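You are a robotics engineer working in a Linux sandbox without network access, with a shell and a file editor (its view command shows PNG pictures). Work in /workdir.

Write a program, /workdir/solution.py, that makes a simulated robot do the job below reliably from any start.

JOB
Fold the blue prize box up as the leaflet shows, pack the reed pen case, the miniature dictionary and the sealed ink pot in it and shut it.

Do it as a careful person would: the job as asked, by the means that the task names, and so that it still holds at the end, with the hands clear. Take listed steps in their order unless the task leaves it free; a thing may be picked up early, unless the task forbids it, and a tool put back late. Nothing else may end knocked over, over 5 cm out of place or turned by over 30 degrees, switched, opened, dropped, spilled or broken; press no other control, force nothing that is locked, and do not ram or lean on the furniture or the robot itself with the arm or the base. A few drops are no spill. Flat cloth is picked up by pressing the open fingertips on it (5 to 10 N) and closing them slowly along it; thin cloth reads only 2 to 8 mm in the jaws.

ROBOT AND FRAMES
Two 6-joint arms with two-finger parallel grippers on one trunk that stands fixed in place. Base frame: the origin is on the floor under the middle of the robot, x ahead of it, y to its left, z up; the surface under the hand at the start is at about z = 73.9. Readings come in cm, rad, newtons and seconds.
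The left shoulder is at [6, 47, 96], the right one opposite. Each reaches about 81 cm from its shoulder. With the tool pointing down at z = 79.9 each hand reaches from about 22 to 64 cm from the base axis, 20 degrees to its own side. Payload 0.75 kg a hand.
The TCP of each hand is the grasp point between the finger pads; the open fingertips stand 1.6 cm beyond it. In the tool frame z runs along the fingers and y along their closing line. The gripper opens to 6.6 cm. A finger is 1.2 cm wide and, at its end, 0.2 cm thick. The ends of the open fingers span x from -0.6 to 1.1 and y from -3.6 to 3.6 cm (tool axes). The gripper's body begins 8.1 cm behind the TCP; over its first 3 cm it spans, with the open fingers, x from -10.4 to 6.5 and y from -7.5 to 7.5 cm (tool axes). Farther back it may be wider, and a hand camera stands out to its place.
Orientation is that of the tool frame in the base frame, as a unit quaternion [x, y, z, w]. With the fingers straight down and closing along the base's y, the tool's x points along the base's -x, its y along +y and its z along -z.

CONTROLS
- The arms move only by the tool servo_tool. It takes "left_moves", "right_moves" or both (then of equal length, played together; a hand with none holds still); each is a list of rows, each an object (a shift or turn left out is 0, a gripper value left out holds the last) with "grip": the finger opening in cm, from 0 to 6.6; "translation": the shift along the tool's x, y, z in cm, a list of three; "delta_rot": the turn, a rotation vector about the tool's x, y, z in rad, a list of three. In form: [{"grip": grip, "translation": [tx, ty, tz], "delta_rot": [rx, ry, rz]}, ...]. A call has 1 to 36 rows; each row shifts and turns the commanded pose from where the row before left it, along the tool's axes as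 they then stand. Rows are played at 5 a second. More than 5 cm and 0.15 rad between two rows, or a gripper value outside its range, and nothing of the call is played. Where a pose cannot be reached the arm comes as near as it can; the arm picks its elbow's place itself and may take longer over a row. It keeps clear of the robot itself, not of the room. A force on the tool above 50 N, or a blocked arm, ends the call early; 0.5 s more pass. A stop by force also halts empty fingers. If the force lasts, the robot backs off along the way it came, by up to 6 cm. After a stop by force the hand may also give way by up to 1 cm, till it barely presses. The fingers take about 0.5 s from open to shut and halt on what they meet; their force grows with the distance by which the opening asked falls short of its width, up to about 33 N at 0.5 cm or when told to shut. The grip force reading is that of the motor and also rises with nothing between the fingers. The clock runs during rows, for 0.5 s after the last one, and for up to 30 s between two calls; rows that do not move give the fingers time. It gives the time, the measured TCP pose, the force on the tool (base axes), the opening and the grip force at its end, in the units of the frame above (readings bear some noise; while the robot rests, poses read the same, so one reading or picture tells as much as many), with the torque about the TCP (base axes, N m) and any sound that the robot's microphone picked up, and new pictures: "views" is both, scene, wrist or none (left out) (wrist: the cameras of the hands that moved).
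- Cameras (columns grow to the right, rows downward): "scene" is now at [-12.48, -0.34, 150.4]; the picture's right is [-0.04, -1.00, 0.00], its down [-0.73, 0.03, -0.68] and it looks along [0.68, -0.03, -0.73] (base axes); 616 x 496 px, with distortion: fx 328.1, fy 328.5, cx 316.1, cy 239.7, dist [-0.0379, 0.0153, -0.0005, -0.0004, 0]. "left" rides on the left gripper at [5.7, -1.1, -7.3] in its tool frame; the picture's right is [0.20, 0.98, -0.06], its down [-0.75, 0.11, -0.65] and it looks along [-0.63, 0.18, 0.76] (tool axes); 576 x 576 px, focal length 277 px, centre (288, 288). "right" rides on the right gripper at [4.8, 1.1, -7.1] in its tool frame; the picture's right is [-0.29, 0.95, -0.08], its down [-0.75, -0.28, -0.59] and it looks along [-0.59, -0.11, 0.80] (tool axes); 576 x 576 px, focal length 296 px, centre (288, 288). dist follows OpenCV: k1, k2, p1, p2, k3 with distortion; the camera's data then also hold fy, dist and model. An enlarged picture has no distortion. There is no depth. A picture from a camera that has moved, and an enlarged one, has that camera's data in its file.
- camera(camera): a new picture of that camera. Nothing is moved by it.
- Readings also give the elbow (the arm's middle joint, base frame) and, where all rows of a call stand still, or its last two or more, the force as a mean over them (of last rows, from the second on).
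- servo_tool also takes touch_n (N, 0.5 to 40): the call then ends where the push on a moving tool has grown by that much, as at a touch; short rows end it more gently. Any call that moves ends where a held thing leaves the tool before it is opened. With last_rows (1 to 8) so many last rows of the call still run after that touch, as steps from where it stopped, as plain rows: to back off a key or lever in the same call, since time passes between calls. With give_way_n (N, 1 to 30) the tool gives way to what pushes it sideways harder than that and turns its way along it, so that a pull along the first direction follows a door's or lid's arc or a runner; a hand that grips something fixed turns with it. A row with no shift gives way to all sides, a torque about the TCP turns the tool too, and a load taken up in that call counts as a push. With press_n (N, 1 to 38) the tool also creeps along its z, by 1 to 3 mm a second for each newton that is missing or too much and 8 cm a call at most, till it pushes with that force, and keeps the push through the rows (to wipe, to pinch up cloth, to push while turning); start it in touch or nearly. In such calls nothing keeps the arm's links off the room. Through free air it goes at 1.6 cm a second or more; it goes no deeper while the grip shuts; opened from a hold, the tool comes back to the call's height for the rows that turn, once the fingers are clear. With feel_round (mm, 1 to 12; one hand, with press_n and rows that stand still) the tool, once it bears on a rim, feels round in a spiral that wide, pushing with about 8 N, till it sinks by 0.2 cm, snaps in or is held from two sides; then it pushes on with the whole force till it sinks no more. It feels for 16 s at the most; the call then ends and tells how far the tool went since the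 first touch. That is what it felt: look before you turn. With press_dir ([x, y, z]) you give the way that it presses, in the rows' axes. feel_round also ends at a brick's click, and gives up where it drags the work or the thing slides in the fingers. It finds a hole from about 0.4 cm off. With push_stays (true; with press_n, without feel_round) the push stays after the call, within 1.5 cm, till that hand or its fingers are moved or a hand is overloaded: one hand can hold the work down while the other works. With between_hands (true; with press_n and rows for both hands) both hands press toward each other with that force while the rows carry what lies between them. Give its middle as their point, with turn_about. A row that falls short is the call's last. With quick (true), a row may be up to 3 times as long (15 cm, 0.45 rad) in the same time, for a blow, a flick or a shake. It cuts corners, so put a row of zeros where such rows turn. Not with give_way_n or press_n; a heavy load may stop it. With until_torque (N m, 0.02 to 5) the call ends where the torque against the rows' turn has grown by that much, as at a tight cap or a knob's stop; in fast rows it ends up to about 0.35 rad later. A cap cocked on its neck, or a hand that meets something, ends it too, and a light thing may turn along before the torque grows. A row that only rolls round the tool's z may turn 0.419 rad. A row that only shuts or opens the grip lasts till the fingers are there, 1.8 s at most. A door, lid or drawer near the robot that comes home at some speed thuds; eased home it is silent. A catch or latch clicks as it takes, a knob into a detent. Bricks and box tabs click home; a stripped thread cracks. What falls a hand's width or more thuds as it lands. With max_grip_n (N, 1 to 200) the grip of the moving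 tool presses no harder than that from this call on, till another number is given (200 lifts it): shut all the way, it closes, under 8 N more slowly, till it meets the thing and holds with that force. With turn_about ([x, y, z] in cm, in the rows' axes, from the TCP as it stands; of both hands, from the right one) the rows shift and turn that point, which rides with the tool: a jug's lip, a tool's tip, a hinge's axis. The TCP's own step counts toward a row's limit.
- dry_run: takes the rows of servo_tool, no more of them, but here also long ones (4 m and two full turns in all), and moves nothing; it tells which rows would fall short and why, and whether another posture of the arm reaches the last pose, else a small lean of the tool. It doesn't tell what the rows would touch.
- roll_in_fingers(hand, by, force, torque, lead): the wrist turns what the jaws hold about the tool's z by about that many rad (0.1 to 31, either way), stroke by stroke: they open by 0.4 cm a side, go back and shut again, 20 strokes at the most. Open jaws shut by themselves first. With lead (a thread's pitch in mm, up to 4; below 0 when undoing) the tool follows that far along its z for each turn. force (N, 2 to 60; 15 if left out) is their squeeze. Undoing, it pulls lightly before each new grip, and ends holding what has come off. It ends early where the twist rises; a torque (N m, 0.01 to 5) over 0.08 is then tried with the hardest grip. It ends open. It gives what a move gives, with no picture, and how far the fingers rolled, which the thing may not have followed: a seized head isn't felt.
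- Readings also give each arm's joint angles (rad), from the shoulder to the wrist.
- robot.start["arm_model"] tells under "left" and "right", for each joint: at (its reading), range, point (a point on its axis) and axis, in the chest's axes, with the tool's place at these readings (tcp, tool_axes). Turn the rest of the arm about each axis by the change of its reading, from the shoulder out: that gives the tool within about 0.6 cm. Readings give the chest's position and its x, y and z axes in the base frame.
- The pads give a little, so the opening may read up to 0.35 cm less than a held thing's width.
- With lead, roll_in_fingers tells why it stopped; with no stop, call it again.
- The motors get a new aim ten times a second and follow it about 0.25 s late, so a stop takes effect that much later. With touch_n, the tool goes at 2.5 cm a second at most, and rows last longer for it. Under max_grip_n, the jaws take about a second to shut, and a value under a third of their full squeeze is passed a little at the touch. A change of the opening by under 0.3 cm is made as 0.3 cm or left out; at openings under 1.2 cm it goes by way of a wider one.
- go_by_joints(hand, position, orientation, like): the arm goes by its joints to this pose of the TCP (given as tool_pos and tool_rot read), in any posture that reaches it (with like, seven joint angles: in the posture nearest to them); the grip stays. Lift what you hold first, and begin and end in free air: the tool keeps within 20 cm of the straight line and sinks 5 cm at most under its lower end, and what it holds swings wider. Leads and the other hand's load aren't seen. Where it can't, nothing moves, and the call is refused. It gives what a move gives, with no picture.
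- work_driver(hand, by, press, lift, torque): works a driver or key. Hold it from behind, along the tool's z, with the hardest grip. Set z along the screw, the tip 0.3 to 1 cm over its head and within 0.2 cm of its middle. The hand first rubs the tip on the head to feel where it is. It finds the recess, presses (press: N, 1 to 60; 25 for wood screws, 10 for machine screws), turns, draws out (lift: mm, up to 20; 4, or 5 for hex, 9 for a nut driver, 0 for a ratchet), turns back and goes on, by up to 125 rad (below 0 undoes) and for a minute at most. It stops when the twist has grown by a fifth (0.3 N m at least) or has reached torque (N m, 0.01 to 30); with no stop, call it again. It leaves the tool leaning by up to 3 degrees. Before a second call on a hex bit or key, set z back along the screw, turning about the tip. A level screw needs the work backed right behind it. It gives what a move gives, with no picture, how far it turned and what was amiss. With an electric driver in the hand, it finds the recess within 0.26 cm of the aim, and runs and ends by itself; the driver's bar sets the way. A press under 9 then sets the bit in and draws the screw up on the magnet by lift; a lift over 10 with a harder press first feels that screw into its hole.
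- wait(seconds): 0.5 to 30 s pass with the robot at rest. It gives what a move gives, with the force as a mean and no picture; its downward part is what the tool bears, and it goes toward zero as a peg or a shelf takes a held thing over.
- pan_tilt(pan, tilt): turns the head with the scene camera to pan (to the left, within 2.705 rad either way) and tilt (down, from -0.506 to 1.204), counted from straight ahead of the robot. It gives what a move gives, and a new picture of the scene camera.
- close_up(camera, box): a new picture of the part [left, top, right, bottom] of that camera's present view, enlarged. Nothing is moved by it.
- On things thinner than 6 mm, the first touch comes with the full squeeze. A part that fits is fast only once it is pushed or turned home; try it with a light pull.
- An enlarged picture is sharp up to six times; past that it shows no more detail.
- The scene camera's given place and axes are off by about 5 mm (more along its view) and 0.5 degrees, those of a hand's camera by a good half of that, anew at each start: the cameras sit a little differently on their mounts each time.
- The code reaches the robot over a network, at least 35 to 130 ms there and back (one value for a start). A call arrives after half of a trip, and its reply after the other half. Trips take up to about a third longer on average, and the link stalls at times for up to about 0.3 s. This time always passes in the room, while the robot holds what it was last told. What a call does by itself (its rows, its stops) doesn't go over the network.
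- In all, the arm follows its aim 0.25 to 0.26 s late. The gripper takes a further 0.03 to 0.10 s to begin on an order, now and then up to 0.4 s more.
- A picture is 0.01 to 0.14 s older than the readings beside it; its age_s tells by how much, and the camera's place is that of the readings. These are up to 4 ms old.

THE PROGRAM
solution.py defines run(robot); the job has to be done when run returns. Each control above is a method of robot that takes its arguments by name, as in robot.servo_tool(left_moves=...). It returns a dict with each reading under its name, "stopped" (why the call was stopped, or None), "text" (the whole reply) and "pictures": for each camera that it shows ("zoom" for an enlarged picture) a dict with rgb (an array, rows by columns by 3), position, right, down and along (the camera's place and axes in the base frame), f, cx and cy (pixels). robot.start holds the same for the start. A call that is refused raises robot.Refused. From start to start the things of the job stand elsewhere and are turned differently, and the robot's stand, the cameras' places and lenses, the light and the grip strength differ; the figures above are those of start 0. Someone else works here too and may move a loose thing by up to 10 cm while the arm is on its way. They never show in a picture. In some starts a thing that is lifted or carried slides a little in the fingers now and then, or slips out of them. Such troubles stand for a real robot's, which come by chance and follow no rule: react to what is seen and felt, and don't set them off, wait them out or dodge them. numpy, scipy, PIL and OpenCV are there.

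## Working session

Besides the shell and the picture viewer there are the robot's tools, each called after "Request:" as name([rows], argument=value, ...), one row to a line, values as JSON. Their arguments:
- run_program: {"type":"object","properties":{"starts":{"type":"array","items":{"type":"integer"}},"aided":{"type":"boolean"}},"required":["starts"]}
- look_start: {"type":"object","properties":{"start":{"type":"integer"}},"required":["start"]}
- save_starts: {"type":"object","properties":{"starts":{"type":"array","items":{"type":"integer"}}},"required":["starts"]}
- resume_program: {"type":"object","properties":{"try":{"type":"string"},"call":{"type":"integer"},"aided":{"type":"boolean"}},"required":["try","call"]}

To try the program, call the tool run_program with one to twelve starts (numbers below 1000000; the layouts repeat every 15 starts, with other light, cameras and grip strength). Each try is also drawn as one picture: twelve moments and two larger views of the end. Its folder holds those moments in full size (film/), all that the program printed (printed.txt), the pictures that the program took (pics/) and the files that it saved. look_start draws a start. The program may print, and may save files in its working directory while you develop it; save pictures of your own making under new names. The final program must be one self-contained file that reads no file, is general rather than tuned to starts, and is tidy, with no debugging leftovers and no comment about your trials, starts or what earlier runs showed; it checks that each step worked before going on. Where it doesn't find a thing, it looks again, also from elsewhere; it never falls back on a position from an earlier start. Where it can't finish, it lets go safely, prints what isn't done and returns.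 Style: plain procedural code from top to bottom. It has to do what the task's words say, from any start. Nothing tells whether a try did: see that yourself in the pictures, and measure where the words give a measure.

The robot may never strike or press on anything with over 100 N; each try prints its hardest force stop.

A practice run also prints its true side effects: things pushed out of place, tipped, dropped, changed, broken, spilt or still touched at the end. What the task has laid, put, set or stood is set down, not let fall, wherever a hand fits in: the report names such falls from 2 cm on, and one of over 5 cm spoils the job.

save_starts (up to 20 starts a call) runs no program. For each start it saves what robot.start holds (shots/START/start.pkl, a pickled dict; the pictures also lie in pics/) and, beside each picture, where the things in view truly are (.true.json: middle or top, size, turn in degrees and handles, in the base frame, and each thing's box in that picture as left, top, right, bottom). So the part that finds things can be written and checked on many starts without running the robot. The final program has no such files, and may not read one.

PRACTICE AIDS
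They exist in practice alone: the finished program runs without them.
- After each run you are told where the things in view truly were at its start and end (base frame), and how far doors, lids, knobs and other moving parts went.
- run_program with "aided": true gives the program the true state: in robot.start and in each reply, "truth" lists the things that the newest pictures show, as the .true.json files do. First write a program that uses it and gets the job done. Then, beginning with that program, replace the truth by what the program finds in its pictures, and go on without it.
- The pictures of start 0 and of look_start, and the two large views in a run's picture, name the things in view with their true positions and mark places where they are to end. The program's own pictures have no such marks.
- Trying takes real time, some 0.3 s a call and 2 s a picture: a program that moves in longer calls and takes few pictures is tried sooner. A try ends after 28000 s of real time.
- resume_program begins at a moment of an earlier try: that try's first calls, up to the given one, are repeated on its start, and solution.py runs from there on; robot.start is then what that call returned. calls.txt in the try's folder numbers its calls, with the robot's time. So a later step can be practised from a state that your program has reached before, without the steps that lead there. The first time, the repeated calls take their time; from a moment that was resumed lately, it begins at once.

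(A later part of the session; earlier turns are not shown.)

```bash
cd /workdir; cat dev/model.py dev/kin.py dev/ctl.py
```

```text
import cv2
import numpy as np
from scipy.optimize import least_squares
from scipy.spatial.transform import Rotation as Rot

X, Y, Z = np.eye(3)


# ---------------------------------------------------------------- poses

def rotm(w):
    return cv2.Rodrigues(np.asarray(w, float))[0]


def rotv(R):
    return Rot.from_matrix(R).as_rotvec()


def rz(a):
    c, s = np.cos(a), np.sin(a)
    return np.array([[c, -s, 0], [s, c, 0], [0, 0, 1.]])


def ry(a):
    c, s = np.cos(a), np.sin(a)
    return np.array([[c, 0, s], [0, 1., 0], [-s, 0, c]])


def pose(R=None, p=(0, 0, 0)):
    T = np.eye(4)
    T[:3, 3] = p
    if R is not None:
        T[:3, :3] = R
    return T


def inv(T):
    return pose(T[:3, :3].T, -T[:3, :3].T @ T[:3, 3])


def apply(T, P):
    return np.asarray(P, float) @ T[:3, :3].T + T[:3, 3]


def nudge(x):
    return pose(rotm(x[3:6]), x[:3])


def gap(A, B):
    return np.r_[A[:3, 3] - B[:3, 3], rotv(A[:3, :3] @ B[:3, :3].T)]


def unit(v):
    return v / (np.linalg.norm(v, axis=-1, keepdims=True) + 1e-12)


def yaw_of(T):
    return np.degrees(np.arctan2(T[1, 0], T[0, 0]))


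def sin(deg):
    return np.sin(np.radians(deg))


def cos(deg):
    return np.cos(np.radians(deg))


# ---------------------------------------------------------------- the box
# Box frame: origin in the middle of the floor's card, x to the far side, y to the lid, z up.

HALF = 0.15


def mirrored(half):
    return half + [(-u, v) for u, v in half[::-1]]


def make_panels():
    """name: (parent, point of the crease, direction of the crease, outline on the flat blank)"""
    panels = {
        'floor': (None, None, None, mirrored([(8.65, -6.65), (8.65, 6.65)])),
        'front': ('floor', (0, -6.65), (-1, 0), mirrored([(8.79, -10.97), (8.79, -6.65)])),
        'top': ('front', (0, -10.97), (-1, 0), mirrored([(8.39, -11.64), (8.39, -10.97)])),
        'inner': ('top', (0, -11.64), (-1, 0), mirrored([(8.07, -15.76), (8.39, -11.64)])),
        'back': ('floor', (0, 6.65), (1, 0), mirrored([(8.66, 6.65), (8.66, 10.95)])),
        'lid': ('back', (0, 10.95), (1, 0), mirrored([(8.3, 10.95), (8.3, 23.25)])),
        'flap': ('lid', (0, 23.25), (1, 0), mirrored([(7.77, 23.25), (6.56, 26.78)]))}
    for s, side in ((1, 'far'), (-1, 'near')):
        for name, parent, point, axis, outline in (
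                (side, 'floor', (s * 8.65, 0), (0, -s), [(8.65, -6.33), (12.97, -6.33), (12.97, 6.33), (8.65, 6.33)]),
                (side + '_fe', side, (0, -6.33), (-1, 0),
                 [(9.0, -11.92), (11.78, -11.92), (12.78, -9.93), (12.78, -6.33), (9.0, -6.33)]),
                (side + '_be', side, (0, 6.33), (1, 0),
                 [(9.0, 6.33), (12.78, 6.33), (12.78, 9.37), (11.78, 11.37), (9.0, 11.37)]),
                (side + '_wing', 'lid', (s * 8.22, 0), (0, -s),
                 [(8.22, 11.6), (9.0, 11.8), (9.72, 12.35), (10.7, 13.52), (11.72, 15.45), (11.72, 21.27), (8.22, 22.66)])):
            panels[name] = (parent, point, axis, [(s * u, v) for u, v in outline][::s])
    return panels


PANELS = make_panels()
NAMES = list(PANELS)
HINGES = NAMES[1:]


def prism(outline, low, high):
    """Planes (n, d) with n.p + d <= 0 inside; the two faces come first."""
    a = np.array(outline, float)
    e = np.roll(a, -1, 0) - a
    n = unit(np.c_[e[:, 1], -e[:, 0]])
    planes = np.r_[[[0, 0, 1, -high], [0, 0, -1, low]], np.c_[n, 0 * a[:, 0], -(n * a).sum(1)]]
    return np.r_[planes, np.repeat(planes[-1:], 10 - len(planes), 0)]


SOLIDS = np.array([prism(PANELS[n][3], -HALF, HALF) for n in NAMES])


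def make_rims(step=0.4):
    """Points along the cut edges on both faces: panel index, place, direction."""
    rows = []
    for i, name in enumerate(NAMES):
        outline = np.c_[PANELS[name][3], np.zeros(len(PANELS[name][3]))]
        for a, b in zip(outline, np.roll(outline, -1, 0)):
            count = int(np.linalg.norm(b - a) / step)
            for t in (np.arange(count) + .5) / max(count, 1):
                p, d = a + t * (b - a), unit(b - a)
                creased = (SOLIDS @ np.r_[p + 0.1 * np.cross(d, Z), 1] <= 0).all(1).any()
                if not creased:
                    tab = 0.41 * (name == 'inner' and 3.05 < abs(p[0]) < 6.45)
                    rows += [np.r_[i, p + [0, -tab, z], d] for z in (HALF, -HALF)]
    rows = np.array(rows)
    return rows[:, 0].astype(int), rows[:, 1:4], rows[:, 4:]


RIM_PANEL, RIM_POINT, RIM_ALONG = make_rims()


def hangs_on(name, hinge):
    return name is not None and (name == hinge or hangs_on(PANELS[name][0], hinge))


CARRIED = {h: np.array([hangs_on(n, h) for n in NAMES]) for h in NAMES}


def frames(angles):
    """Each panel's move from the flat blank, for crease angles in degrees."""
    F = {'floor': np.eye(4)}
    for name in HINGES:
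        parent, point, axis, _ = PANELS[name]
        R, p = rotm(np.radians(angles.get(name, 0)) * np.array([*axis, 0.])), np.array([*point, 0.])
        F[name] = F[parent] @ pose(R, p - R @ p)
    return F


from model import *
# ---------------------------------------------------------------- the arms

SIDE = {'left': 1, 'right': -1}
LOW = np.array([-3.054, -1.815, 0.035, -3.054, -1.833, -3.054])
HIGH = np.array([3.054, 1.222, 3.107, 3.054, 2.199, 3.054])
LINKS = np.array([[0, 0, 0], [5.96, 0, 30], [0, 0, 20], [0, 0, 10], [0, 0, 10.47], [0, 0, 9.5]])
WEIGHTS = np.array([0, 0.078, 0.032, 0.04, 0.04, 0.03])
STIFFNESS = np.array([190, 265, 227, 78, 37, 10.4])
TIP = pose(None, [0.3, 0, 1.78])


def shoulder(h):
    return np.array([6., 47 * SIDE[h], 96])


def chain(h, q):
    """The tool's pose, the joints' axes and points, and gravity's torque on each joint."""
    R, p, axes, points = np.eye(3), shoulder(h), [], []
    for j in range(6):
        pitch = j in (1, 2, 4)
        axes.append(R[:, 1 if pitch else 2])
        points.append(p)
        R = R @ (ry(q[j]) if pitch else rz(q[j]))
        p = p + R @ LINKS[j]
    axes, points = np.array(axes), np.array(points)
    middles = (points + np.r_[points[1:], [p]]) / 2
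    levers = np.array([WEIGHTS[j:] @ (middles[j:] - points[j]) for j in range(6)])
    return pose(R, p), axes, points, axes[:, 1] * levers[:, 0] - axes[:, 0] * levers[:, 1]


def fk(h, q):
    return chain(h, q)[0]


def spare(h, tip):
    """How much farther out the wrist could go for this pose of the fingertips."""
    w = apply(tip, [-0.3, 0, -21.75]) - shoulder(h)
    farthest = 30.1 + np.sqrt(max(900 - (w[2] - 5.4) ** 2, 0)) if w[2] < 5.4 else np.sqrt(60.3 ** 2 - w[2] ** 2)
    return farthest - 0.4 - np.hypot(*w[:2])


def ik(h, T, like=None):
    upper, kink = np.hypot(5.96, 30), np.arctan2(5.96, 30)
    w = apply(T, [0, 0, -19.97]) - shoulder(h)
    bend = np.arccos(np.clip((w @ w - upper ** 2 - 900) / (60 * upper), -1, 1))
    waist = np.arctan2(w[1], w[0])
    lift = np.arctan2(np.hypot(*w[:2]), w[2]) - np.arctan2(30 * np.sin(bend), upper + 30 * np.cos(bend)) - kink
    M = (rz(waist) @ ry(lift + bend + kink)).T @ T[:3, :3]
    q = np.array([waist, lift, bend + kink, np.arctan2(M[1, 2], M[0, 2]), np.arccos(np.clip(M[2, 2], -1, 1)),
                  np.arctan2(M[2, 1], -M[2, 0])])
    if like is None:
        return q
    ways = [like + (v - like + np.pi) % (2 * np.pi) - np.pi for v in (q, q * [1, 1, 1, 1, -1, 1] + [0, 0, 0, np.pi, 0, np.pi])]
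    return min(ways, key=lambda v: abs(v - like).sum())


def joints(reply, h):
    s = -SIDE[h]
    return np.array(reply[h + '_joint angles'])[[0, 1, 3, 4, 5, 6]] * [s, 1, 1, s, 1, s]


def read_tool(reply, h):
    return pose(Rot.from_quat(reply[h + '_tool_rot']).as_matrix(), reply[h + '_tool_pos'])


def joint_errors(h, q, errors):
    """errors: six zero offsets, then the sag of shoulder, elbow and wrist under load, then the last joint's play."""
    load = chain(h, q)[3]
    return errors[:6] + load * errors[[6, 6, 7, 8, 8, 8]] + np.r_[np.zeros(5), errors[9] * np.tanh(10 * fk(h, q)[2, 1])]


def true_tool(reply, h, errors):
    q = joints(reply, h)
    T = fk(h, q + joint_errors(h, q, errors))
    T[:3, 3] += np.array(reply[h + '_tool_pos']) - fk(h, q)[:3, 3]
    return T


def aim(heading, lean, roll=0):
    """Fingers leaning from straight down toward a heading; at roll 0 they close level, the camera underneath."""
    return rz(np.radians(heading)) @ ry(np.radians(180 - lean)) @ rz(np.radians(roll))


from see import *
# ---------------------------------------------------------------- moving

S = {}
ARM = {}


def begin(robot):
    S.update(robot=robot, reply=robot.start, scene=np.eye(4), card={}, angles={})
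    S['lens'] = {k: v for k, v in robot.start['pictures']['scene'].items() if k != 'rgb'}
    for h in SIDE:
        T = read_tool(robot.start, h)
        ARM[h] = dict(errors=np.zeros(10), command=T, goal=T @ TIP, q=joints(robot.start, h), way=np.zeros(6, int),
                      trim=np.zeros(6), grip=robot.start[h + '_width'], views=[], run=np.zeros(6), push=np.zeros(3),
                      lag=np.radians([[0] * 6, [0.17, 0.5, 0.6, 0.17, 0.1, 0.2], [-0.17, -1.3, -0.2, -0.17, -0.3, -0.2]]),
                      mount=inv(T) @ cam_pose(robot.start['pictures'][h]))


def tip_of(h):
    return true_tool(S['reply'], h, ARM[h]['errors']) @ TIP


def width_of(h):
    return S['reply'][h + '_width']


def lag_scale(h, q):
    return np.array([1, np.clip(chain(h, q)[3][1] / 6.5, 0.3, 1.4), 1, 1, 1, 1])


def reachable(h, tip, margin=0.):
    """The same pose, drawn toward the shoulder as far as the arm needs."""
    inward = unit((shoulder(h) - apply(tip, [-0.3, 0, -21.75])) * [1, 1, 0])
    return pose(None, inward * max(0, margin - spare(h, tip))) @ tip


def key(tip, grip=None, push=(0, 0, 0)):
    """A waypoint: the fingertips' pose, the opening, and the force they are to exert there."""
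    return tip, grip, np.array(push, float)


def command_for(h, goal, grip, push):
    """The command for a true pose of the fingertips; it leads each joint by what its friction holds back."""
    arm = ARM[h]
    q = ik(h, reachable(h, goal) @ inv(TIP), arm['q'] + arm['errors'][:6])
    _, axes, points, _ = chain(h, q)
    q += np.cross(axes, goal[:3, 3] - points) @ push / 100 / STIFFNESS - joint_errors(h, q, arm['errors'])
    way = np.where(abs(q - arm['q']) > 3e-4, np.sign(q - arm['q']), arm['way']).astype(int)
    arm['trim'] *= (way == arm['way']) * np.exp(-abs(q - arm['q']) / 0.1)
    arm['run'] = np.where(way == arm['way'], arm['run'], 0) + abs(q - arm['q'])
    arm.update(q=q, way=way, goal=goal, grip=grip, push=push)
    lead = arm['lag'][way, range(6)] * lag_scale(h, q) + arm['trim']
    return fk(h, np.clip(q + lead, LOW + 0.005, HIGH - 0.005)), grip


def between(A, B, t):
    return pose(A[:3, :3] @ rotm(t * rotv(A[:3, :3].T @ B[:3, :3])), A[:3, 3] + t * (B[:3, 3] - A[:3, 3]))


def shares(spans, step, turn):
    count = max(max(1, np.ceil(np.linalg.norm(d[:3]) / step), np.ceil(np.linalg.norm(d[3:]) / turn)) for d in spans)
    return np.arange(1, count + 1) / count


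def send(commands, **options):
    rows = {h: [] for h in commands}
    for moment in zip(*commands.values()):
        parts = shares([gap(T, ARM[h]['command']) for h, (T, _) in zip(rows, moment)], 4.9, 0.147)
        for h, (T, grip) in zip(rows, moment):
            start = ARM[h]['command']
            for t in parts:
                step = inv(ARM[h]['command']) @ between(start, T, t)
                rows[h].append({'translation': step[:3, 3].tolist(), 'delta_rot': rotv(step[:3, :3]).tolist(), 'grip': float(grip)})
                ARM[h]['command'] = between(start, T, t)
    for i in range(0, max(map(len, rows.values())), 36):
        S['reply'] = S['robot'].servo_tool(**{h + '_moves': r[i:i + 36] for h, r in rows.items()}, **options)
        if S['reply']['stopped'] or 'out of reach' in S['reply']['text']:
            for h in rows:
                ARM[h].update(command=read_tool(S['reply'], h), goal=tip_of(h), q=joints(S['reply'], h),
                              way=np.zeros(6, int), trim=np.zeros(6), push=np.zeros(3))
            return False
    return True


def move(paths, step=2.5, turn=0.11, within=None, **options):
    """Moves fingertips through poses or waypoints, both hands in time with each other."""
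    rows = {h: [] for h in paths}
    for i in range(max(map(len, paths.values()))):
        legs = {}
        for h, path in paths.items():
            point = path[min(i, len(path) - 1)]
            legs[h] = point if isinstance(point, tuple) else key(point)
        parts = shares([gap(leg[0], ARM[h]['goal']) for h, leg in legs.items()], step, turn)
        for h, (goal, grip, push) in legs.items():
            start, before, grip = ARM[h]['goal'], ARM[h]['push'], ARM[h]['grip'] if grip is None else grip
            rows[h] += [command_for(h, between(start, goal, t), grip, before + t * (push - before)) for t in parts]
    if not send(rows, **options):
        return False
    return within is None or settle(list(paths), within)


def swing(h, goal):
    """Poses on the way to a goal with every joint turning evenly, which keeps the wrist from flipping."""
    a, b = (ik(h, reachable(h, tip) @ inv(TIP)) for tip in (ARM[h]['goal'], goal))
    return [fk(h, a + t * (b - a)) @ TIP for t in np.linspace(0, 1, 7)[1:]]


def settle(hands, within):
    """In free air: learns the joints' lag and works the rest of the error off."""
    for attempt in range(4):
        rows = {}
        for h in hands:
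            arm = ARM[h]
            error = arm['q'] - joints(S['reply'], h)
            if attempt == 0:
                learn = 0.35 * np.clip(error, -0.01, 0.01) * (arm['run'] > 0.03)
                arm['lag'][arm['way'], range(6)] += learn / lag_scale(h, arm['q'])
                arm['trim'] -= learn
            if np.linalg.norm(gap(arm['goal'], tip_of(h))[:3]) > within:
                off = abs(error) * [50, 50, 35, 15, 20, 4] > 0.4 * within
                way = np.where(off, np.sign(error), arm['way']).astype(int)
                arm['trim'] = np.clip(np.where(way == arm['way'], arm['trim'] + 0.9 * error * off, 0), -0.015, 0.015)
                arm['way'] = way
                rows[h] = [command_for(h, arm['goal'], arm['grip'], arm['push'])]
        if not rows:
            break
        if not send(rows):
            return False
    return True
```

```bash
cd /workdir; cat dev/fold.py dev/dbg.py dev/e8.py dev/mk.py dev/fake.py
```

```text
from calib import *
# ---------------------------------------------------------------- folding

OTHER = {'left': 'right', 'right': 'left'}
WORK = (40.5, -9)


def wait(seconds):
    S['reply'] = S['robot'].wait(seconds=seconds)


def raised(tip, height):
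    return pose(tip[:3, :3], [*tip[:2, 3], max(tip[2, 3], S['box'][2, 3] + height)])


def leaned(h, tip, axis=None, margin=1.8):
    """The pose turned about the fingertips, as little as brings the wrist within easy reach."""
    inward = unit((shoulder(h) - tip[:3, 3]) * [1, 1, 0])
    axis = np.cross(Z, inward) if axis is None else axis * np.sign(axis @ np.cross(Z, inward))
    for a in np.radians(np.arange(0, 40, 0.5)):
        turned = pose(rotm(a * axis) @ tip[:3, :3], tip[:3, 3])
        if spare(h, turned) >= margin:
            break
    return turned


def travel(goals, height=8, within=0.25):
    """Up, across and down to waypoints."""
    paths = {}
    for h, (goal, grip, _) in goals.items():
        start, end = raised(ARM[h]['goal'], height), raised(goal, height)
        a, b = (ik(h, reachable(h, tip) @ inv(TIP)) for tip in (start, end))
        way = [raised(fk(h, a + t * (b - a)) @ TIP, height) for t in np.linspace(0, 1, 5)]
        paths[h] = [way[0]] + [key(tip, grip) for tip in way[1:] + [goal]]
    return move(paths, step=3, turn=0.14, within=within)


def hold(h, u, v, R, force=18):
    spot = lambda z: S['box'] @ pose(R, (u, v, z))
    travel({h: key(spot(1.5), 0)}, within=0.4)
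    move({h: [spot(0.6), key(spot(0.35), push=-force * Z)]}, step=0.3)


def shift_blank(target):
    spots = {'right': (0, -4), 'left': (0, 19)}
    tips = lambda B, z, force=0: {h: key(pose(aim(-60 * SIDE[h], 25, 0), apply(B, [*spots[h], z])), 0, -force * Z) for h in SIDE}
    B = S['box']
    travel(tips(B, 1.5), within=0.4)
    keys = [tips(B, 0.6), tips(B, 0.35, 5)] + [tips(between(B, target, t), 0.35, 5) for t in np.linspace(0.2, 1, 5)] + [tips(target, 2)]
    move({h: [k[h] for k in keys] for h in SIDE}, step=0.6)


def crease_frame(name, along):
    """On a flat crease: x toward the panel's free edge, z up."""
    _, point, axis, _ = PANELS[name]
    axis = np.array([*axis, 0.])
    return S['box'] @ pose(np.stack([np.cross(Z, axis), -axis, Z], 1), np.array([*point, 0.]) + along * abs(axis))


def pad(C, R, x, z, width):
    """The pose that has the tip of the outer finger's pad at x, z of a crease's frame."""
    return pose(R, apply(C, [x, 0, z]) - np.sign(R[:, 1] @ C[:3, 0]) * R[:, 1] * width / 2)


def tilted(C, R, tilt):
    return rotm(np.radians(tilt) * C[:3, 1]) @ S['box'][:3, :3] @ R


def start_fold(h, name, along, upright, length, roll=32):
    """One fingertip presses on the card behind the crease, the other squeezes the edge, and the hand rolls."""
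    C = crease_frame(name, along)

    def at(tilt, x, z, width):
        return pad(C, tilted(C, upright, tilt), x, z, -width)

    x = length + 0.5 - 6.6
    first = at(4.5, x, 0, 6.6)
    upright = S['box'][:3, :3].T @ rotm(np.radians(-4.5) * C[:3, 1]) @ leaned(h, first, first[:3, 1])[:3, :3]
    travel({h: key(at(4.5, x, 1.4, 6.6), 6.6)}, within=0.15)
    move({h: [at(4.5, x, 0.7, 6.6), key(at(4.5, x, 0.45, 6.6), push=-Z)] + [key(at(4.5, x + 0.3, 0.35, 5.6), 5.6, -Z)] * 3
         + [key(at(4.5 - 1.5 * k, x + 0.3, 0.25, 5.6), push=-24 * k * Z) for k in (0.25, 0.5, 0.75, 1)]}, step=0.3)
    move({h: [key(at(tilt, x + 0.45, 0.25, 5.3), 3, -24 * Z) for tilt in [3, 3, 3, 2, 1] + list(np.linspace(0, -roll, 14))]}, max_grip_n=12)
    print('   start', name, width_of(h)); tlook('rolled')
    width = width_of(h)
    move({h: [key(tip_of(h), width), key(tip_of(h), 6.6)]}, max_grip_n=200)
    move({h: [at(-roll / 2, x, 4, 6.6)]})


def push_over(h, name, along, upright, length, end):
    C = crease_frame(name, along)
    R = tilted(C, upright, 5)
    way = []
    for a in np.linspace(S['angles'].get(name, 0), end, 18):
        x, z = (length * cos(a), length * sin(a) - 1.3) if a < 90 else ((length - 1.3) * cos(a), (length - 1.3) * sin(a))
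        way.append(pad(C, R, x + HALF * sin(a) - 0.2 * max(cos(a), 0), max(z - HALF * cos(a), 0.2), 6.6))
    travel({h: key(pad(C, R, length + 0.7, 0.4, 6.6), 6.6)})
    move({h: way}, step=0.6, max_grip_n=200); rep(h)
    return way


def fold_side(name):
    way = push_over('right', name, -3.2, aim(90, 18, 180), 4.32, 136)
    wait(7); tlook('held')
    move({'right': way[:6:-2]})


def fold_ear(h, name, angle):
    side, end = (1 if name.startswith('far') else -1), (1 if name.endswith('be') else -1)
    wall = 8.65 + 2.6 / np.tan(np.radians(S['angles'][PANELS[name][0]]))
    R = aim(90, 6 - 6 * end, 180)

    def at(x, y, width):
        return key(leaned(h, S['box'] @ pose(R, (side * (wall + x + width / 2), end * (6.33 - y), 2.6))), width)

    width = 0.32 + 2.8 * np.tan(np.radians(180 - angle))
    way = [at(2, -3.2, 1.5), at(0, -3.2, 1.5), at(-1.5, -2.6, 3.2), at(-2.6, -1, 4.2), at(-2.8, 0.8, 4.2), at(-2.6, 2.3, 3.4), at(-0.2 - width, 2.3, width)]
    travel({h: way[0]})
    move({h: way}, step=0.7); rep(h)
    wait(7); tlook('held')
    move({h: way[:2:-1]}, step=1)


def raise_front():
    upright = aim(0, 0, 0)
    way = push_over('right', 'inner', 0, upright, 4.3, 88)
    C = crease_frame('inner', 0)
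    at = lambda a: S['box'] @ pose(upright, (0, -6.65 - 4.7 * cos(a), 3 + 4 * sin(a)))
    tlook('pushed')
    move({'right': [key(pad(C, way[-1][:3, :3], 0.2, 3, w), w) for w in (5, 3.5, 2, 1)] + [key(at(0), 0)] * 3}, max_grip_n=12); tlook('gripped')
    move({'right': [at(a) for a in range(0, 46, 5)]}); rep('right'); tlook('45')
    move({'right': [at(a) for a in range(50, 96, 5)]}); rep('right')
    wait(7); tlook('held')
    move({'right': [key(at(90), 3), key(at(80), 6)]}, max_grip_n=200)
from calib import *
def draw(pic,T,ang={},fit=None,sc=1):
    im=cv2.resize(pic['rgb'],None,fx=sc,fy=sc,interpolation=cv2.INTER_CUBIC); F=frames(ang)
    if fit is None or 'k' not in fit:
      for n,q in PANELS.items():
        Q=apply(T@F[n],np.c_[q[3],np.zeros(len(q[3]))])
        if (Q[:,2]>1).all(): cv2.polylines(im,[((project(pic,Q)+.5)*sc*16-8).astype('i4')],True,(255,255,0),1,cv2.LINE_AA,4)
    else:
      for k,g in zip(fit['k'],fit['good']):
        p=project(pic,apply(T@F[NAMES[RIM_PANEL[k]]],RIM_POINT[k]))
        cv2.circle(im,tuple(((p+.5)*sc).astype(int)),1,(0,255,0) if g else (255,0,0),-1)
    return im
import pickle,base64,time
from PIL import Image
np.set_printoptions(precision=2,suppress=True,linewidth=200)
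TN={'':'floor','inner wall':'inner','wall top':'top','front wall':'front','back wall':'back','lid':'lid','lid flap':'flap','left side':'near','right side':'far','left front ear':'near_fe','right front ear':'far_fe','left back ear':'near_be','right back ear':'far_be','left lid wing':'near_wing','right lid wing':'far_wing'}
class Spy:
    def __init__(s,r): s.r=r; s.n=0; s.truth={}; s.fresh={}; s.start=r.start; s.Refused=r.Refused; s.note(r.start)
    def note(s,o):
        if o.get('truth') and o.get('pictures'):
            s.fresh={TN.get(t['name'].replace('blue prize box','').strip(),t['name']):t for t in o['truth']}; s.truth.update(s.fresh)
    def __getattr__(s,n):
        f=getattr(s.r,n)
        def g(**k):
            s.n+=1; o=f(**k); s.note(o)
            if n not in('close_up','camera','dry_run'):
                for l in o['text'].split('\n'):
                    if l.strip() and not l.startswith(('time_s','left_','right_','chest','head pan')) and 'joints allow' not in l and 'stops so far' not in l: print('   [%d %.0fs]'%(s.n,o['time_s']),l[:200])
            return o
        return g
def ckpt(tag):
    pickle.dump(({k:v for k,v in S.items() if k not in('robot','check')},ARM,S['robot'].n),open('ck_%s.pkl'%tag,'wb')); print('CKPT',tag,S['robot'].n,'t',S['reply']['time_s'])
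def restore(robot,blob):
    s,a,n=pickle.loads(base64.b64decode(blob)); S.update(s); ARM.update(a); S['robot']=Spy(robot); S['robot'].n=n; S['strict']=1
    for h in SIDE: ARM[h].setdefault('push',np.zeros(3))
def tang(): return ' '.join('%s=%.0f'%(k,t['now']) for k,t in sorted(S['robot'].fresh.items()) if abs(t.get('now',0))>0.6)
def snap(tag,pts=None):
    pic=scene_picture(corners(S['box'],{}) if pts is None else pts); Image.fromarray(pic['rgb']).save('s_%03d_%s.png'%(S['robot'].n,tag)); f=S['robot'].fresh.get('floor',{})
    print(tag,'t',S['reply']['time_s'],tang(),f.get('centre'),f.get('yaw'),f.get('tilt'))
def rep(h,tag=''):
    B=inv(S['box']); print('  ',tag,h,'goal',(B@ARM[h]['goal'])[:3,3],'at',(B@tip_of(h))[:3,3],'F',S['reply'][h+'_wrist_force'],'w',width_of(h))
def hsnap(h,tag,box=None):
    r=S['robot']
    pic=r.camera(camera=h)['pictures'][h] if box is None else r.close_up(camera=h,box=box)['pictures']['zoom']
    Image.fromarray(pic['rgb']).save('s_%03d_%s.png'%(r.n,tag)); f=r.fresh.get('floor',{})
    print(tag,'t',S['reply']['time_s'],tang(),f.get('centre'),f.get('yaw'),f.get('tilt'))
def hbox(h,p,r=80):
    pic=S['robot'].r.start['pictures'].get(h) or S['hl'][h]
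    uv=project(pic,apply(inv(tip_of(h)@inv(TIP)@ARM[h]['mount']),p))
    uv=np.clip(uv,r,576-r); return [int(v) for v in np.r_[uv-r,uv+r]]
def edge_pts(p,step=1.0):
    p=np.array(p,float); out=[]
    for a,b in [(i,(i+1)%4) for i in range(4)]+[(4+i,4+(i+1)%4) for i in range(4)]+[(i,i+4) for i in range(4)]:
        out+=list(np.linspace(p[a],p[b],int(np.linalg.norm(p[a]-p[b])/step)+2))
    return np.array(out)
BLK=[ring(*b[:4],b[4])+ring(*b[:4],b[5]) for b in HAND_BLOCKS]
BODYP=np.concatenate([edge_pts(b) for b in BLK]); BODYS=[hull(b) for b in BLK]
FING=[ring(-0.2,.8,0,s*.26,1.78)+ring(-2.8,2.4,s*.6,s*3.3,-5.5) for s in (-1,1)]; FINGP=[edge_pts(f) for f in FING]; FINGS=[hull(f) for f in FING]
def hand_geo(T,w):
    return apply(T,np.concatenate([BODYP,FINGP[0]-[0,w/2,0],FINGP[1]+[0,w/2,0]])), placed(np.array(BODYS+[placed(FINGS[0],pose(None,(0,-w/2,0))),placed(FINGS[1],pose(None,(0,w/2,0)))]),T)
def sdist(P,solids): return (solids[...,:3]@P.T+solids[...,3:]).max(1).min()
_command_for,_send=command_for,send; PEND={h:[] for h in SIDE}
def command_for(h,goal,grip,push):
    PEND[h].append((goal,grip)); return _command_for(h,goal,grip,push)
def send(commands,**o):
    check(commands); ok=_send(commands,**o)
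    if not ok and S.get('strict'): raise SystemExit
    return ok
def check(commands):
    n=max(map(len,commands.values())); m={}
    def low(k,v): m[k]=min(m.get(k,99),v)
    for i in list(range(n))[::-2]:
        G={}
        for h in SIDE:
            tip,w=PEND[h][i] if h in commands else (ARM[h]['goal'],ARM[h]['grip'])
            G[h]=hand_geo(reachable(h,tip)@inv(TIP),w)
            if h in commands:
                T=commands[h][i][0]; q=ik(h,T); P=hand_geo(T,w)[0]
                low(h+' slab',np.maximum(P[:,0]-17.8,P[:,2]-83.5).min()-1); low(h+' q5',np.degrees(q[4])-10); low(h+' lim',np.degrees(np.minimum(q-LOW,HIGH-q)[[0,3,4,5]].min())-4)
                if 'box' in S:
                    low(h+' low',G[h][0][:len(BODYP),2].min()-S['box'][2,3]-1.5); low(h+' far',63.5-G[h][0][:,0].max())
                    low(h+' reach',spare(h,tip)+3*(tip[2,3]>S['box'][2,3]+6))
        low('hands',min(sdist(G['left'][0],G['right'][1]),sdist(G['right'][0],G['left'][1]))-1)
    for h in SIDE: PEND[h].clear()
    bad={k:round(float(v),1) for k,v in m.items() if v<-.05}
    old=S.get('bad',{}); S['bad']=bad
    if any(v<old.get(k,.3)-.3 for k,v in bad.items()): print('   CHECK',S['robot'].n+1,bad)
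def true_box():
    r=S['robot']; f=r.truth['floor']; ys=[f['yaw']]
    for k,off in(('back',0),('front',180),('near',90),('far',-90)):
        if k in r.fresh: a=r.fresh[k]['axis']; ys.append((np.degrees(np.arctan2(a[1],a[0]))-off+180)%360-180)
    return pose(rz(np.radians(np.mean(ys))),f['centre'])
def record(pic,tag):
    r=S['robot']; Image.fromarray(pic['rgb']).save('s_%03d_%s.png'%(r.n,tag))
    pickle.dump(dict(pic={k:v for k,v in pic.items() if k not in('rgb','soft','blue','linear')},S={k:({a:b for a,b in v.items() if a!='pictures'} if k=='reply' else v) for k,v in S.items() if k not in('robot','check')},ARM={h:{k:v for k,v in ARM[h].items() if k!='views'} for h in SIDE},fresh=r.fresh,truth=r.truth),open('s_%03d_%s.pkl'%(r.n,tag),'wb'))
def tlook(tag):
    pic=scene_picture(corners(S['box'],S['angles']),10); r=S['robot']
    if 'toff' not in S: S['toff']=S['box']@inv(true_box())
    S['box']=S['toff']@true_box(); S['angles']={k:t['now'] for k,t in r.truth.items() if 'now' in t}; record(pic,tag); f=r.truth['floor']
    print('%s #%d t%.0f'%(tag,r.n,S['reply']['time_s']),tang(),f['centre'],f['yaw'],f['tilt'])
def away(h): travel({h:key(S['box']@pose(aim(-90*SIDE[h],15,180),(-3,4+22*SIDE[h],10)))},within=9)
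def run(robot):
    restore(robot,BLOB)
    W=pose(None,(*WORK,S['box'][2,3])); shift_blank(W); S['box']=W; away('left'); tlook('moved')
    for name in ('far','near'):
        start_fold('right',name,-4,aim(90,0,0),4.32); S['angles'][name]=19; tlook('free')
    away('right'); hold('left',0,4.8,aim(-80,28,180),22); tlook('hold'); ckpt('a')
    for name in ('near','far'):
        fold_side(name); S['angles'][name]=78; tlook('free')
    away('right'); tlook('sides'); ckpt('b')
    for name in ('near_fe','far_fe'):
        fold_ear('right',name,152); tlook('free')
    away('right'); hold('left',0,17,aim(-80,28,180),22); tlook('hold')
    for name in ('near_be','far_be'):
        fold_ear('right',name,152); tlook('free')
    away('right'); away('left'); tlook('ears'); ckpt('c')
import sys,base64,re,os
# mk.py exp.py [ckpt.pkl]
os.chdir('/workdir/dev')
parts=[f for f in ['model.py','kin.py','see.py','ctl.py','calib.py','things.py','fold.py','steps.py'] if os.path.exists(f)]
if sys.argv[1]!='final': parts+=['dbg.py',sys.argv[1]]
s=''.join(open(f).read() for f in parts)
s=re.sub(r'(?m)^from (model|kin|see|ctl|calib|things|fold|steps|dbg) import \*\n','',s)
if len(sys.argv)>2: s+='\nBLOB=%r\n'%base64.b64encode(open('/workdir/'+sys.argv[2],'rb').read())
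compile(s,'s','exec'); open('../solution.py','w').write(s)
# dry run of solution.py against an ideal kinematic robot (no physics): shows CHECK/BEYOND prints
import sys,runpy,os,numpy as np,pickle
os.makedirs('/tmp/fake',exist_ok=True); os.chdir('/tmp/fake')
g={}; exec(compile(open('/workdir/solution.py').read(),'solution.py','exec'),g)
class Fake:
    class Refused(Exception): pass
    start=pickle.load(open('/workdir/shots/6/start.pkl','rb')); t=0
    def out(s):
        o=dict(stopped=None,text='',time_s=s.t,pictures={})
        for h,k in g['SIDE'].items():
            a=g['ARM'][h]; q=a['q']; T=g['fk'](h,q); q=q*[-k,1,1,-k,1,-k]
            o.update({h+'_joint angles':list(np.insert(q,2,0)),h+'_tool_pos':list(T[:3,3]),h+'_tool_rot':list(g['Rot'].from_matrix(T[:3,:3]).as_quat()),h+'_width':max(a['grip'],s.w.get(h,0)),h+'_wrist_force':[0,0,0],h+'_grasp_force':0})
        return o
    w={}
    def servo_tool(s,**k):
        for h in g['SIDE']:
            if h+'_moves' in k and 'max_grip_n' in k: s.w[h]=4.4*(k['max_grip_n']<6)
        s.t+=.6+.2*max(len(v) for n,v in k.items() if n.endswith('moves')); return s.out()
    def wait(s,seconds): s.t+=seconds; return s.out()
for n in ('tlook','snap','hsnap','ckpt'): g[n]=lambda *a,**k:print('--',a[0] if a else '',g['S']['robot'].n)
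g['rep']=lambda *a:0
g['run'](Fake())
```

```bash
cd /workdir; cat dev/see.py dev/calib.py; cat dev/sheet.py; ls view start0/pics shots/0 shots/0/pics; ls runs/023_start0 | head -80
```

```text
from kin import *
# ---------------------------------------------------------------- pictures

def cam_pose(pic):
    R = np.stack([pic['right'], pic['down'], pic['along']], 1)
    return pose(Rot.from_matrix(R).as_matrix(), pic['position'])


def project(pic, Q):
    depth = np.maximum(Q[..., 2], 0.1)
    x, y = Q[..., 0] / depth, Q[..., 1] / depth
    if pic.get('dist') is not None:
        k1, k2, p1, p2, k3 = pic['dist']
        r = x * x + y * y
        g = 1 + r * (k1 + r * (k2 + r * k3))
        x, y = x * g + 2 * p1 * x * y + p2 * (r + 2 * x * x), y * g + p1 * (r + 2 * y * y) + 2 * p2 * x * y
    return np.stack([pic['cx'] + pic['f'] * x - .5, pic['cy'] + pic.get('fy', pic['f']) * y - .5], -1)


def rays(pic, uv):
    """Rays of a picture without distortion, scaled to depth 1."""
    return np.concatenate([(uv + .5 - [pic['cx'], pic['cy']]) / pic['f'], np.ones_like(uv[..., :1])], -1)


def sample(image, uv):
    return cv2.remap(image, uv[..., 0].astype('f4'), uv[..., 1].astype('f4'), cv2.INTER_LINEAR,
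                     borderMode=cv2.BORDER_REPLICATE)


def in_view(pic, uv, margin=3):
    return (uv > margin).all(-1) & (uv < np.array(pic['rgb'].shape[1::-1]) - 1 - margin).all(-1)


def edge_normals(pic, Q, along):
    uv = project(pic, Q)
    t = unit(project(pic, Q + 0.01 * along) - uv)
    return uv, np.stack([t[:, 1], -t[:, 0]], 1)


def pixel_slopes(pic, Q, normal):
    uv = project(pic, Q)
    return np.stack([((project(pic, Q + 1e-3 * e) - uv) * normal).sum(1) * 1e3 for e in np.eye(3)], 1)


def placed(planes, T):
    n = planes[..., :3] @ T[:3, :3].T
    return np.concatenate([n, (planes[..., 3] - n @ T[:3, 3])[..., None]], -1)


def cast(solids, ray):
    """First hit of rays from the origin on convex solids: depth, solid (-1 for none), plane."""
    solids = solids.astype('f4')
    slope = (solids[..., :3].reshape(-1, 3) @ ray.T.astype('f4')).reshape(*solids.shape[:2], -1) + 1e-9
    t = -solids[..., 3:] / slope
    enter = np.where(slope < 0, t, -1e9)
    near = enter.max(1)
    near[(near > np.where(slope > 0, t, 1e9).min(1)) | (near < 0)] = 1e9
    first, k = near.argmin(0), np.arange(len(ray))
    depth = near[first, k]
    return depth, np.where(depth < 1e8, first, -1), enter[first, :, k].argmax(1)


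def blue_ratio(rgb):
    return (rgb[..., 2] - rgb[..., 0]) / (rgb[..., 2] + rgb[..., 0] + 12)


def prepare(pic, card=None):
    """Adds how much each pixel looks like the blue card; card is the card's blue ratio in this camera."""
    pic['soft'] = cv2.GaussianBlur(pic['rgb'].astype('f4'), (0, 0), 0.7)
    ratio = blue_ratio(pic['soft'])
    if card is None:
        bluish = ratio[ratio > 0.12]
        card = np.percentile(bluish, 70) if len(bluish) > 100 else 0.35
    pic['card'] = card
    pic['blue'] = np.clip((ratio / card - 0.3) / 0.45, 0, 1)
    pic['linear'] = pic['soft'][..., 2] - 0.6 * pic['soft'][..., 0]
    return pic


def box_edges(pic, T, angles, hidden):
    """Cut edges that part blue from not blue, for a box at T in the camera's frame."""
    F = np.array([T @ f for f in frames(angles).values()])
    solids = np.array([placed(s, f) for s, f in zip(SOLIDS, F)] + list(hidden))
    G = F[RIM_PANEL]
    Q = np.einsum('nij,nj->ni', G[:, :3, :3], RIM_POINT) + G[:, :3, 3]
    uv, normal = edge_normals(pic, Q, np.einsum('nij,nj->ni', G[:, :3, :3], RIM_ALONG))
    k = np.flatnonzero(in_view(pic, uv) & (Q[:, 2] > 2))
    k = k[cast(solids, Q[k] / Q[k, 2:])[0] > Q[k, 2] - 0.03]
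    sides = []
    for s in (-1.2, 1.2):
        _, solid, plane = cast(solids, Q[k] / Q[k, 2:] + np.c_[s * normal[k] / pic['f'], np.zeros(len(k))])
        sides.append(np.where(solid >= len(NAMES), 9, (solid >= 0) & (plane < 2)))
    sign = sides[0] - sides[1]
    return k[abs(sign) == 1], sign[abs(sign) == 1]


def peak(strength, offsets):
    """Sub-pixel place and height of the highest point of each row."""
    k, i = np.clip(strength.argmax(1), 3, strength.shape[1] - 4), np.arange(len(strength))
    near = np.stack([strength[i, k + j] for j in range(-3, 4)], 1)
    w = np.maximum(near - 0.3 * near.max(1, keepdims=True), 1e-9)
    return offsets[k] + (offsets[1] - offsets[0]) * (w @ np.arange(-3, 4)) / w.sum(1), near.max(1)


def robust_step(J, e, scale, prior, pull):
    x = np.zeros(J.shape[1])
    for _ in range(8):
        w = 1 / (1 + ((e - J @ x) / scale) ** 2) / (3 * scale) ** 2
        info = (J.T * w) @ J
        x = np.linalg.solve(info + prior, (J.T * w) @ e + prior @ pull)
    return x, info


def fit_box(pic, T, angles, loose, hinges=(), hidden=(), reaches=(12, 8, 5, 3, 2)):
    """Fits the box's pose in the camera (loose: its six spreads) and some crease angles to the card's edges."""
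    angles = dict(angles)
    prior = np.diag(1 / np.r_[loose, [0.3] * len(hinges)] ** 2)
    total = np.zeros(len(prior))
    for reach in reaches:
        k, sign = box_edges(pic, T, angles, hidden)
        if len(k) < 8:
            return dict(T=T, angles=angles, count=0, share=0, info=0 * prior)
        F = frames(angles)
        G = np.array(list(F.values()))[RIM_PANEL[k]]
        P = np.einsum('nij,nj->ni', G[:, :3, :3], RIM_POINT[k]) + G[:, :3, 3]
        uv, normal = edge_normals(pic, apply(T, P), np.einsum('nij,nj->ni', G[:, :3, :3], RIM_ALONG[k]) @ T[:3, :3].T)
        normal *= sign[:, None]
        s = np.arange(-reach - 2.5, reach + 2.6, 0.5)
        line = uv[:, None] + s[:, None] * normal[:, None]
        blue, linear = sample(pic['blue'], line), sample(pic['linear'], line)
        s = s[2:-2]
        e, strength = peak((blue[:, :-4] - blue[:, 4:]) * (1 - 0.3 * (s / s[-1]) ** 2), s)
        e = peak((linear[:, :-4] - linear[:, 4:]) * (abs(s - e[:, None]) < 2.6), s)[0]
        ok = strength > 0.35
        g = pixel_slopes(pic, apply(T, P), normal) @ T[:3, :3]
        J = [g, np.cross(P, g)]
        for h in hinges:
            axis, point = F[h][:3, :2] @ PANELS[h][2], apply(F[h], [*PANELS[h][1], 0])
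            J.append((CARRIED[h][RIM_PANEL[k]] * (np.cross(axis, P - point) * g).sum(1))[:, None])
        J = np.hstack(J)
        x, info = robust_step(J[ok], e[ok], reach / 5, prior, -total)
        total += x
        T = T @ nudge(x)
        for h, a in zip(hinges, x[6:]):
            angles[h] = angles.get(h, 0) + np.degrees(a)
    good = ok & (abs(e - J @ x) < 1.2)
    return dict(T=T, angles=angles, count=good.sum(), share=good.mean(), info=info, k=k, good=good, e=e - J @ x, g=g, ok=ok)


def finger_rims(width):
    """Points and directions along the outline of both fingers as the hand's camera sees them, in the tool frame."""
    P, D = [], []
    y = width / 2 + 0.015
    for s in (-1, 1):
        for d in np.linspace(0.3, 3.8, 14):
            for start, way in (([-0.175, s * y, 1.78], [-0.353, s * 0.096, -1]), ([0.79, s * (y + 0.26), 1.78], [0.207, s * 0.422, -1])):
                P.append(np.array(start) + d * np.array(way))
                D.append(way)
        P += [[x, s * y, 1.78] for x in np.linspace(-0.02, 0.64, 8)]
        D += [X] * 8
    return np.array(P), np.array(D)


def fit_fingers(pics, M, width):
    """The tool's true pose in its camera (M as given), from the open fingers in some pictures."""
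    P, D = finger_rims(width)
    pic = pics[0]
    uv, normal = edge_normals(pic, apply(M, P), D @ M[:3, :3].T)
    a = np.arange(-0.9, 0.91, 0.06)
    grid = np.stack(np.meshgrid(a, a, a[::2]), -1).reshape(-1, 1, 3)
    uv = project(pic, apply(M, P) + grid)
    score = sum(np.minimum(np.linalg.norm(sample(p['soft'], uv + 2 * normal) - sample(p['soft'], uv - 2 * normal), axis=-1), 50).sum(1)
                for p in pics[:3])
    total = np.r_[grid[score.argmax(), 0] @ M[:3, :3], 0, 0, 0]
    prior = np.diag(1 / np.array([0.3] * 3 + [0.005] * 3) ** 2)
    for reach in (4, 2, 2):
        N = M @ nudge(total)
        uv, normal = edge_normals(pic, apply(N, P), D @ N[:3, :3].T)
        s = np.arange(-reach - 2.5, reach + 2.6, 0.5)
        lines = [sample(p['soft'], uv[:, None] + s[:, None] * normal[:, None]) for p in pics]
        e = peak(sum(np.linalg.norm(v[:, 4:] - v[:, :-4], axis=-1) for v in lines), s[2:-2])[0]
        g = pixel_slopes(pic, apply(N, P), normal) @ N[:3, :3]
        x, info = robust_step(np.c_[g, np.cross(P, g)], e, reach / 5, prior, -total)
        total += x
    return M @ nudge(total), info + prior


def hull(points):
    """Planes of a solid given as two rings of four corners."""
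    p = np.array(points, float)
    planes = []
    for a, b, c in ((0, 1, 2), (4, 5, 6), (0, 1, 5), (1, 2, 6), (2, 3, 7), (3, 0, 4)):
        n = unit(np.cross(p[b] - p[a], p[c] - p[a]))
        n *= np.sign(n @ (p[a] - p.mean(0)))
        planes.append(np.r_[n, -(p @ n).max()])
    return np.array(planes + planes[-1:] * 4)


def ring(x0, x1, y0, y1, z):
    return [(x0, y0, z), (x1, y0, z), (x1, y1, z), (x0, y1, z)]


def finger_solids(width):
    y = width / 2
    return [hull(ring(-0.4, 1.0, s * (y - 0.2), s * (y + 0.45), 2) + ring(-2.9, 3.3, s * (y + 0.3), s * (y + 3.3), -5.5)) for s in (-1, 1)]


from ctl import *
# ---------------------------------------------------------------- finding the blank, and the hands' true places

def scene_picture(points, margin=6):
    """An enlarged picture of the scene camera that holds these points."""
    uv = project(S['lens'], apply(inv(S['scene'] @ cam_pose(S['lens'])), points))
    middle, half = (uv.min(0) + uv.max(0)) / 2, np.maximum(np.ptp(uv, axis=0) / 2 + margin, [45, 36])
    box = np.clip(np.r_[middle - half, middle + half], 0, [616, 496] * 2)
    pic = S['robot'].close_up(camera='scene', box=[int(v) for v in box])['pictures']['zoom']
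    pic['pose'] = S['scene'] @ cam_pose(pic)
    return prepare(pic, S['card'].get('scene'))


def hand_picture(h):
    pic = S['robot'].camera(camera=h)['pictures'][h]
    pic['pose'] = tip_of(h) @ inv(TIP) @ ARM[h]['mount']
    return prepare(pic, S['card'].get(h))


def arm_solids(h, tool=None, width=None):
    """Rough solids round the fingers, the gripper's body, both its cameras and the arm."""
    tool = tip_of(h) @ inv(TIP) if tool is None else tool
    parts = finger_solids(width_of(h) if width is None else width)
    for x0, x1, y0, y1, z0, z1 in HAND_BLOCKS:
        parts.append(hull(ring(x0, x1, y0, y1, z0) + ring(x0, x1, y0, y1, z1)))
    parts = [placed(p, tool) for p in parts]
    points = chain(h, ik(h, tool))[2]
    for a, b, r in ((points[4], points[2], 4), (points[2], points[1], 6)):
        R = rotm(unit(np.cross(Z, b - a)) * np.arccos(unit(b - a)[2]))
        parts.append(placed(hull(ring(-r, r, -r, r, -3) + ring(-r, r, -r, r, np.linalg.norm(b - a))), pose(R, a)))
    return parts


HAND_BLOCKS = ((-2.9, 3.3, -3.4, 3.4, -4.5, -8.1), (-3.3, 3.3, -7.6, 7.6, -8, -11), (3, 7.5, -3.2, 3.2, -6.4, -9.6),
               (-13.5, -3, -3.2, 3.2, -8.5, -14.5), (-3.3, 3.3, -3.3, 3.3, -11, -22))


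def hiding(pic, own=None):
    view = inv(pic['pose'])
    return [placed(p, view) for h in SIDE for p in arm_solids(h)[:2 if h == own else None]]


def top_view(pic, image, z, xs, ys):
    P = np.stack([*np.meshgrid(xs, ys, indexing='ij'), np.full((len(xs), len(ys)), z)], -1)
    uv = project(pic, apply(inv(pic['pose']), P))
    return sample(image, uv), in_view(pic, uv, 0)


def corners(B, angles):
    F = frames(angles)
    return np.concatenate([apply(B @ F[n], np.c_[PANELS[n][3], np.zeros(len(PANELS[n][3]))]) for n in NAMES])


def find_blank(z):
    """The flat blank's pose as the scene camera has it, with the fit behind it."""
    xs, ys = np.arange(10, 80, 0.4), np.arange(-60, 55, 0.4)
    pic = scene_picture([[x, y, z] for x in (22, 72) for y in (-50, 45)])
    blue, seen = top_view(pic, pic['blue'], z, xs, ys)
    blue = ((blue - 0.5) * seen).astype('f4')
    best = (-np.inf, None)
    for yaw in np.radians(np.arange(-180, 180, 3)):
        shape = np.zeros((161, 161), 'u1')
        for name in NAMES:
            cv2.fillPoly(shape, [np.round((np.array(PANELS[name][3]) @ rz(yaw)[:2, :2].T)[:, ::-1] / 0.4 + 80).astype('i4')], 1)
        score = cv2.filter2D(blue, -1, 2. * shape - cv2.dilate(shape, np.ones((13, 13), 'u1')), borderType=cv2.BORDER_CONSTANT)
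        i, j = np.unravel_index(score.argmax(), score.shape)
        if score[i, j] > best[0]:
            best = (score[i, j], pose(rz(yaw), [xs[i], ys[j], z]))
    pic = scene_picture(corners(best[1], {}))
    fit = fit_box(pic, inv(pic['pose']) @ best[1], {}, [2, 2, 2, 0.01, 0.01, 0.1], hidden=hiding(pic), reaches=(20, 12, 8, 5, 3, 2, 2))
    return pic, fit


def rest_pose(h):
    return pose(aim(-25 * SIDE[h], 0), [32, 36 * SIDE[h], 98])


def solve_arms():
    """Fits both arms' errors, their cameras' mounts and the blank's pose to the views taken."""
    spread = np.r_[np.radians([1.6, 0.8, 1, 4, 2.2, 2, 0.03, 0.2, 0.4, 0.3]), [0.3] * 3, [0.005] * 3]
    first = S['box']

    def unpack(x):
        return first @ pose(rz(0.03 * x[3]), 1.5 * x[:3]), {h: x[4 + 16 * i:20 + 16 * i] * spread for i, h in enumerate(SIDE)}

    def misfit(x):
        B, values = unpack(x)
        out = [x[:14], x[20:30]]
        for h, v in values.items():
            out.append(ARM[h]['mount_weight'] @ v[10:])
            for reply, seen, weight in ARM[h]['views']:
                camera = true_tool(reply, h, v[:10]) @ inv(nudge(v[10:])) @ ARM[h]['mount']
                out.append(weight @ gap(inv(camera @ seen) @ B, np.eye(4)))
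        return np.concatenate(out)

    result = least_squares(misfit, np.zeros(36), loss='soft_l1', f_scale=3, max_nfev=25, ftol=1e-3)
    S['box'], values = unpack(result.x)
    for h, v in values.items():
        ARM[h].update(errors=v[:10], mount=inv(nudge(v[10:])) @ ARM[h]['mount'])
        ARM[h]['goal'] = fk(h, ARM[h]['q'] + joint_errors(h, ARM[h]['q'], v[:10])) @ TIP
    return np.sqrt(np.mean(result.fun ** 2))


def view_weight(fit):
    """Square root of a fit's information, with some doubt added about where the camera stood."""
    C = inv(fit['T'])
    lever = np.eye(6)
    lever[:3, 3:] = np.cross(np.eye(3), C[:3, 3])
    doubt = np.linalg.inv(fit['info'] + 1e-3 * np.eye(6)) + lever @ np.diag([0.04] * 3 + [0.0015] * 3) ** 2 @ lever.T
    return np.linalg.cholesky(np.linalg.inv(doubt)).T


def calibrate():
    move({h: [key(rest_pose(h), 6.6)] for h in SIDE}, step=3.5, within=9)
    pic, fit = find_blank(74.1)
    S['card']['scene'] = pic['card']
    B = pic['pose'] @ fit['T']
    S['box'] = B = pose(rz(np.radians(yaw_of(B))), B[:3, 3])
    for h, s in SIDE.items():
        pics = []
        for heading, lean, roll, back, height in ((50, 5, 0, 4, 20), (5, 25, 40, 5, 14), (20, 20, -30, 8, 17), (60, 20, -55, 6, 13),
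                                                  (100, 35, -30, 12, 10), (95, 20, 50, 6, 16)):
            R = aim(-s * heading, lean, -s * -roll)
            ahead = unit((R @ ARM[h]['mount'][:3, 2]) * [1, 1, 0])
            move({h: [reachable(h, pose(R, apply(B, [0, 4, height]) - back * ahead), 1.5)] * 2}, step=3.5, within=9)
            view = hand_picture(h)
            seen = fit_box(view, inv(view['pose']) @ B, {}, [5] * 3 + [0.1] * 3, hidden=hiding(view, h), reaches=(60, 40, 25, 15, 8, 5, 3, 2))
            pics.append(view)
            if seen['count'] > 50 and seen['share'] > 0.5:
                ARM[h]['views'].append(({k: v for k, v in S['reply'].items() if k.startswith(h)}, seen['T'], view_weight(seen)))
        S['card'][h] = np.median([p['card'] for p in pics])
        M, info = fit_fingers(pics, inv(ARM[h]['mount']), width_of(h))
        ARM[h].update(mount=inv(M), mount_weight=np.linalg.cholesky(info).T)
        move({h: [rest_pose(h)]}, step=3.5, within=9)
    print('calibration misfit', solve_arms())
    pic, fit = find_blank(S['box'][2, 3])
    S['scene'] = S['box'] @ inv(fit['T']) @ inv(cam_pose(pic))


import sys,glob
from PIL import Image, ImageDraw
# usage: sheet.py out cols scale files...
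out,cols,sc=sys.argv[1],int(sys.argv[2]),float(sys.argv[3]); fs=sys.argv[4:]
ims=[Image.open(f).convert('RGB') for f in fs]
w=int(max(i.width for i in ims)*sc); h=int(max(i.height for i in ims)*sc)
W=Image.new('RGB',(w*cols,h*((len(ims)+cols-1)//cols)))
for k,i in enumerate(ims):
    i=i.resize((int(i.width*sc),int(i.height*sc)),Image.LANCZOS).point(lambda v:int(255*(v/255)**0.7))
    ImageDraw.Draw(i).text((3,3),fs[k].split('/')[-1],fill=(255,255,0))
    W.paste(i,((k%cols)*w,(k//cols)*h))
W.save(out)
shots/0:
pics
start.pkl

shots/0/pics:
000_left.json
000_left.png
000_left.true.json
000_right.json
000_right.png
000_right.true.json
000_scene.json
000_scene.png
000_scene.true.json

start0/pics:
000_left.json
000_left.png
000_right.json
000_right.png
000_scene.json
000_scene.png

view:
a.png
b.png
t0left.png
t0right.png
t1left.png
t1right.png
t2left.png
t2right.png
t3left.png
t3right.png
u0.png
u1.png
u2.png
u3.png
u4.png
u5.png
u6.png
u7.png
calls.txt
ck_a.pkl
ck_b.pkl
ck_c.pkl
film
film.png
pics
printed.txt
s_037_moved.pkl
s_037_moved.png
s_045_rolled.pkl
s_045_rolled.png
s_048_free.pkl
s_048_free.png
s_054_rolled.pkl
s_054_rolled.png
s_057_free.pkl
s_057_free.png
s_061_hold.pkl
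s_061_hold.png
s_066_held.pkl
s_066_held.png
s_068_free.pkl
s_068_free.png
s_074_held.pkl
s_074_held.png
s_076_free.pkl
s_076_free.png
s_078_sides.pkl
s_078_sides.png
s_083_held.pkl
s_083_held.png
s_085_free.pkl
s_085_free.png
s_090_held.pkl
s_090_held.png
s_092_free.pkl
s_092_free.png
s_097_hold.pkl
s_097_hold.png
s_103_held.pkl
s_103_held.png
s_105_free.pkl
s_105_free.png
s_113_held.pkl
s_113_held.png
s_115_free.pkl
s_115_free.png
s_118_ears.pkl
s_118_ears.png
solution.py
```

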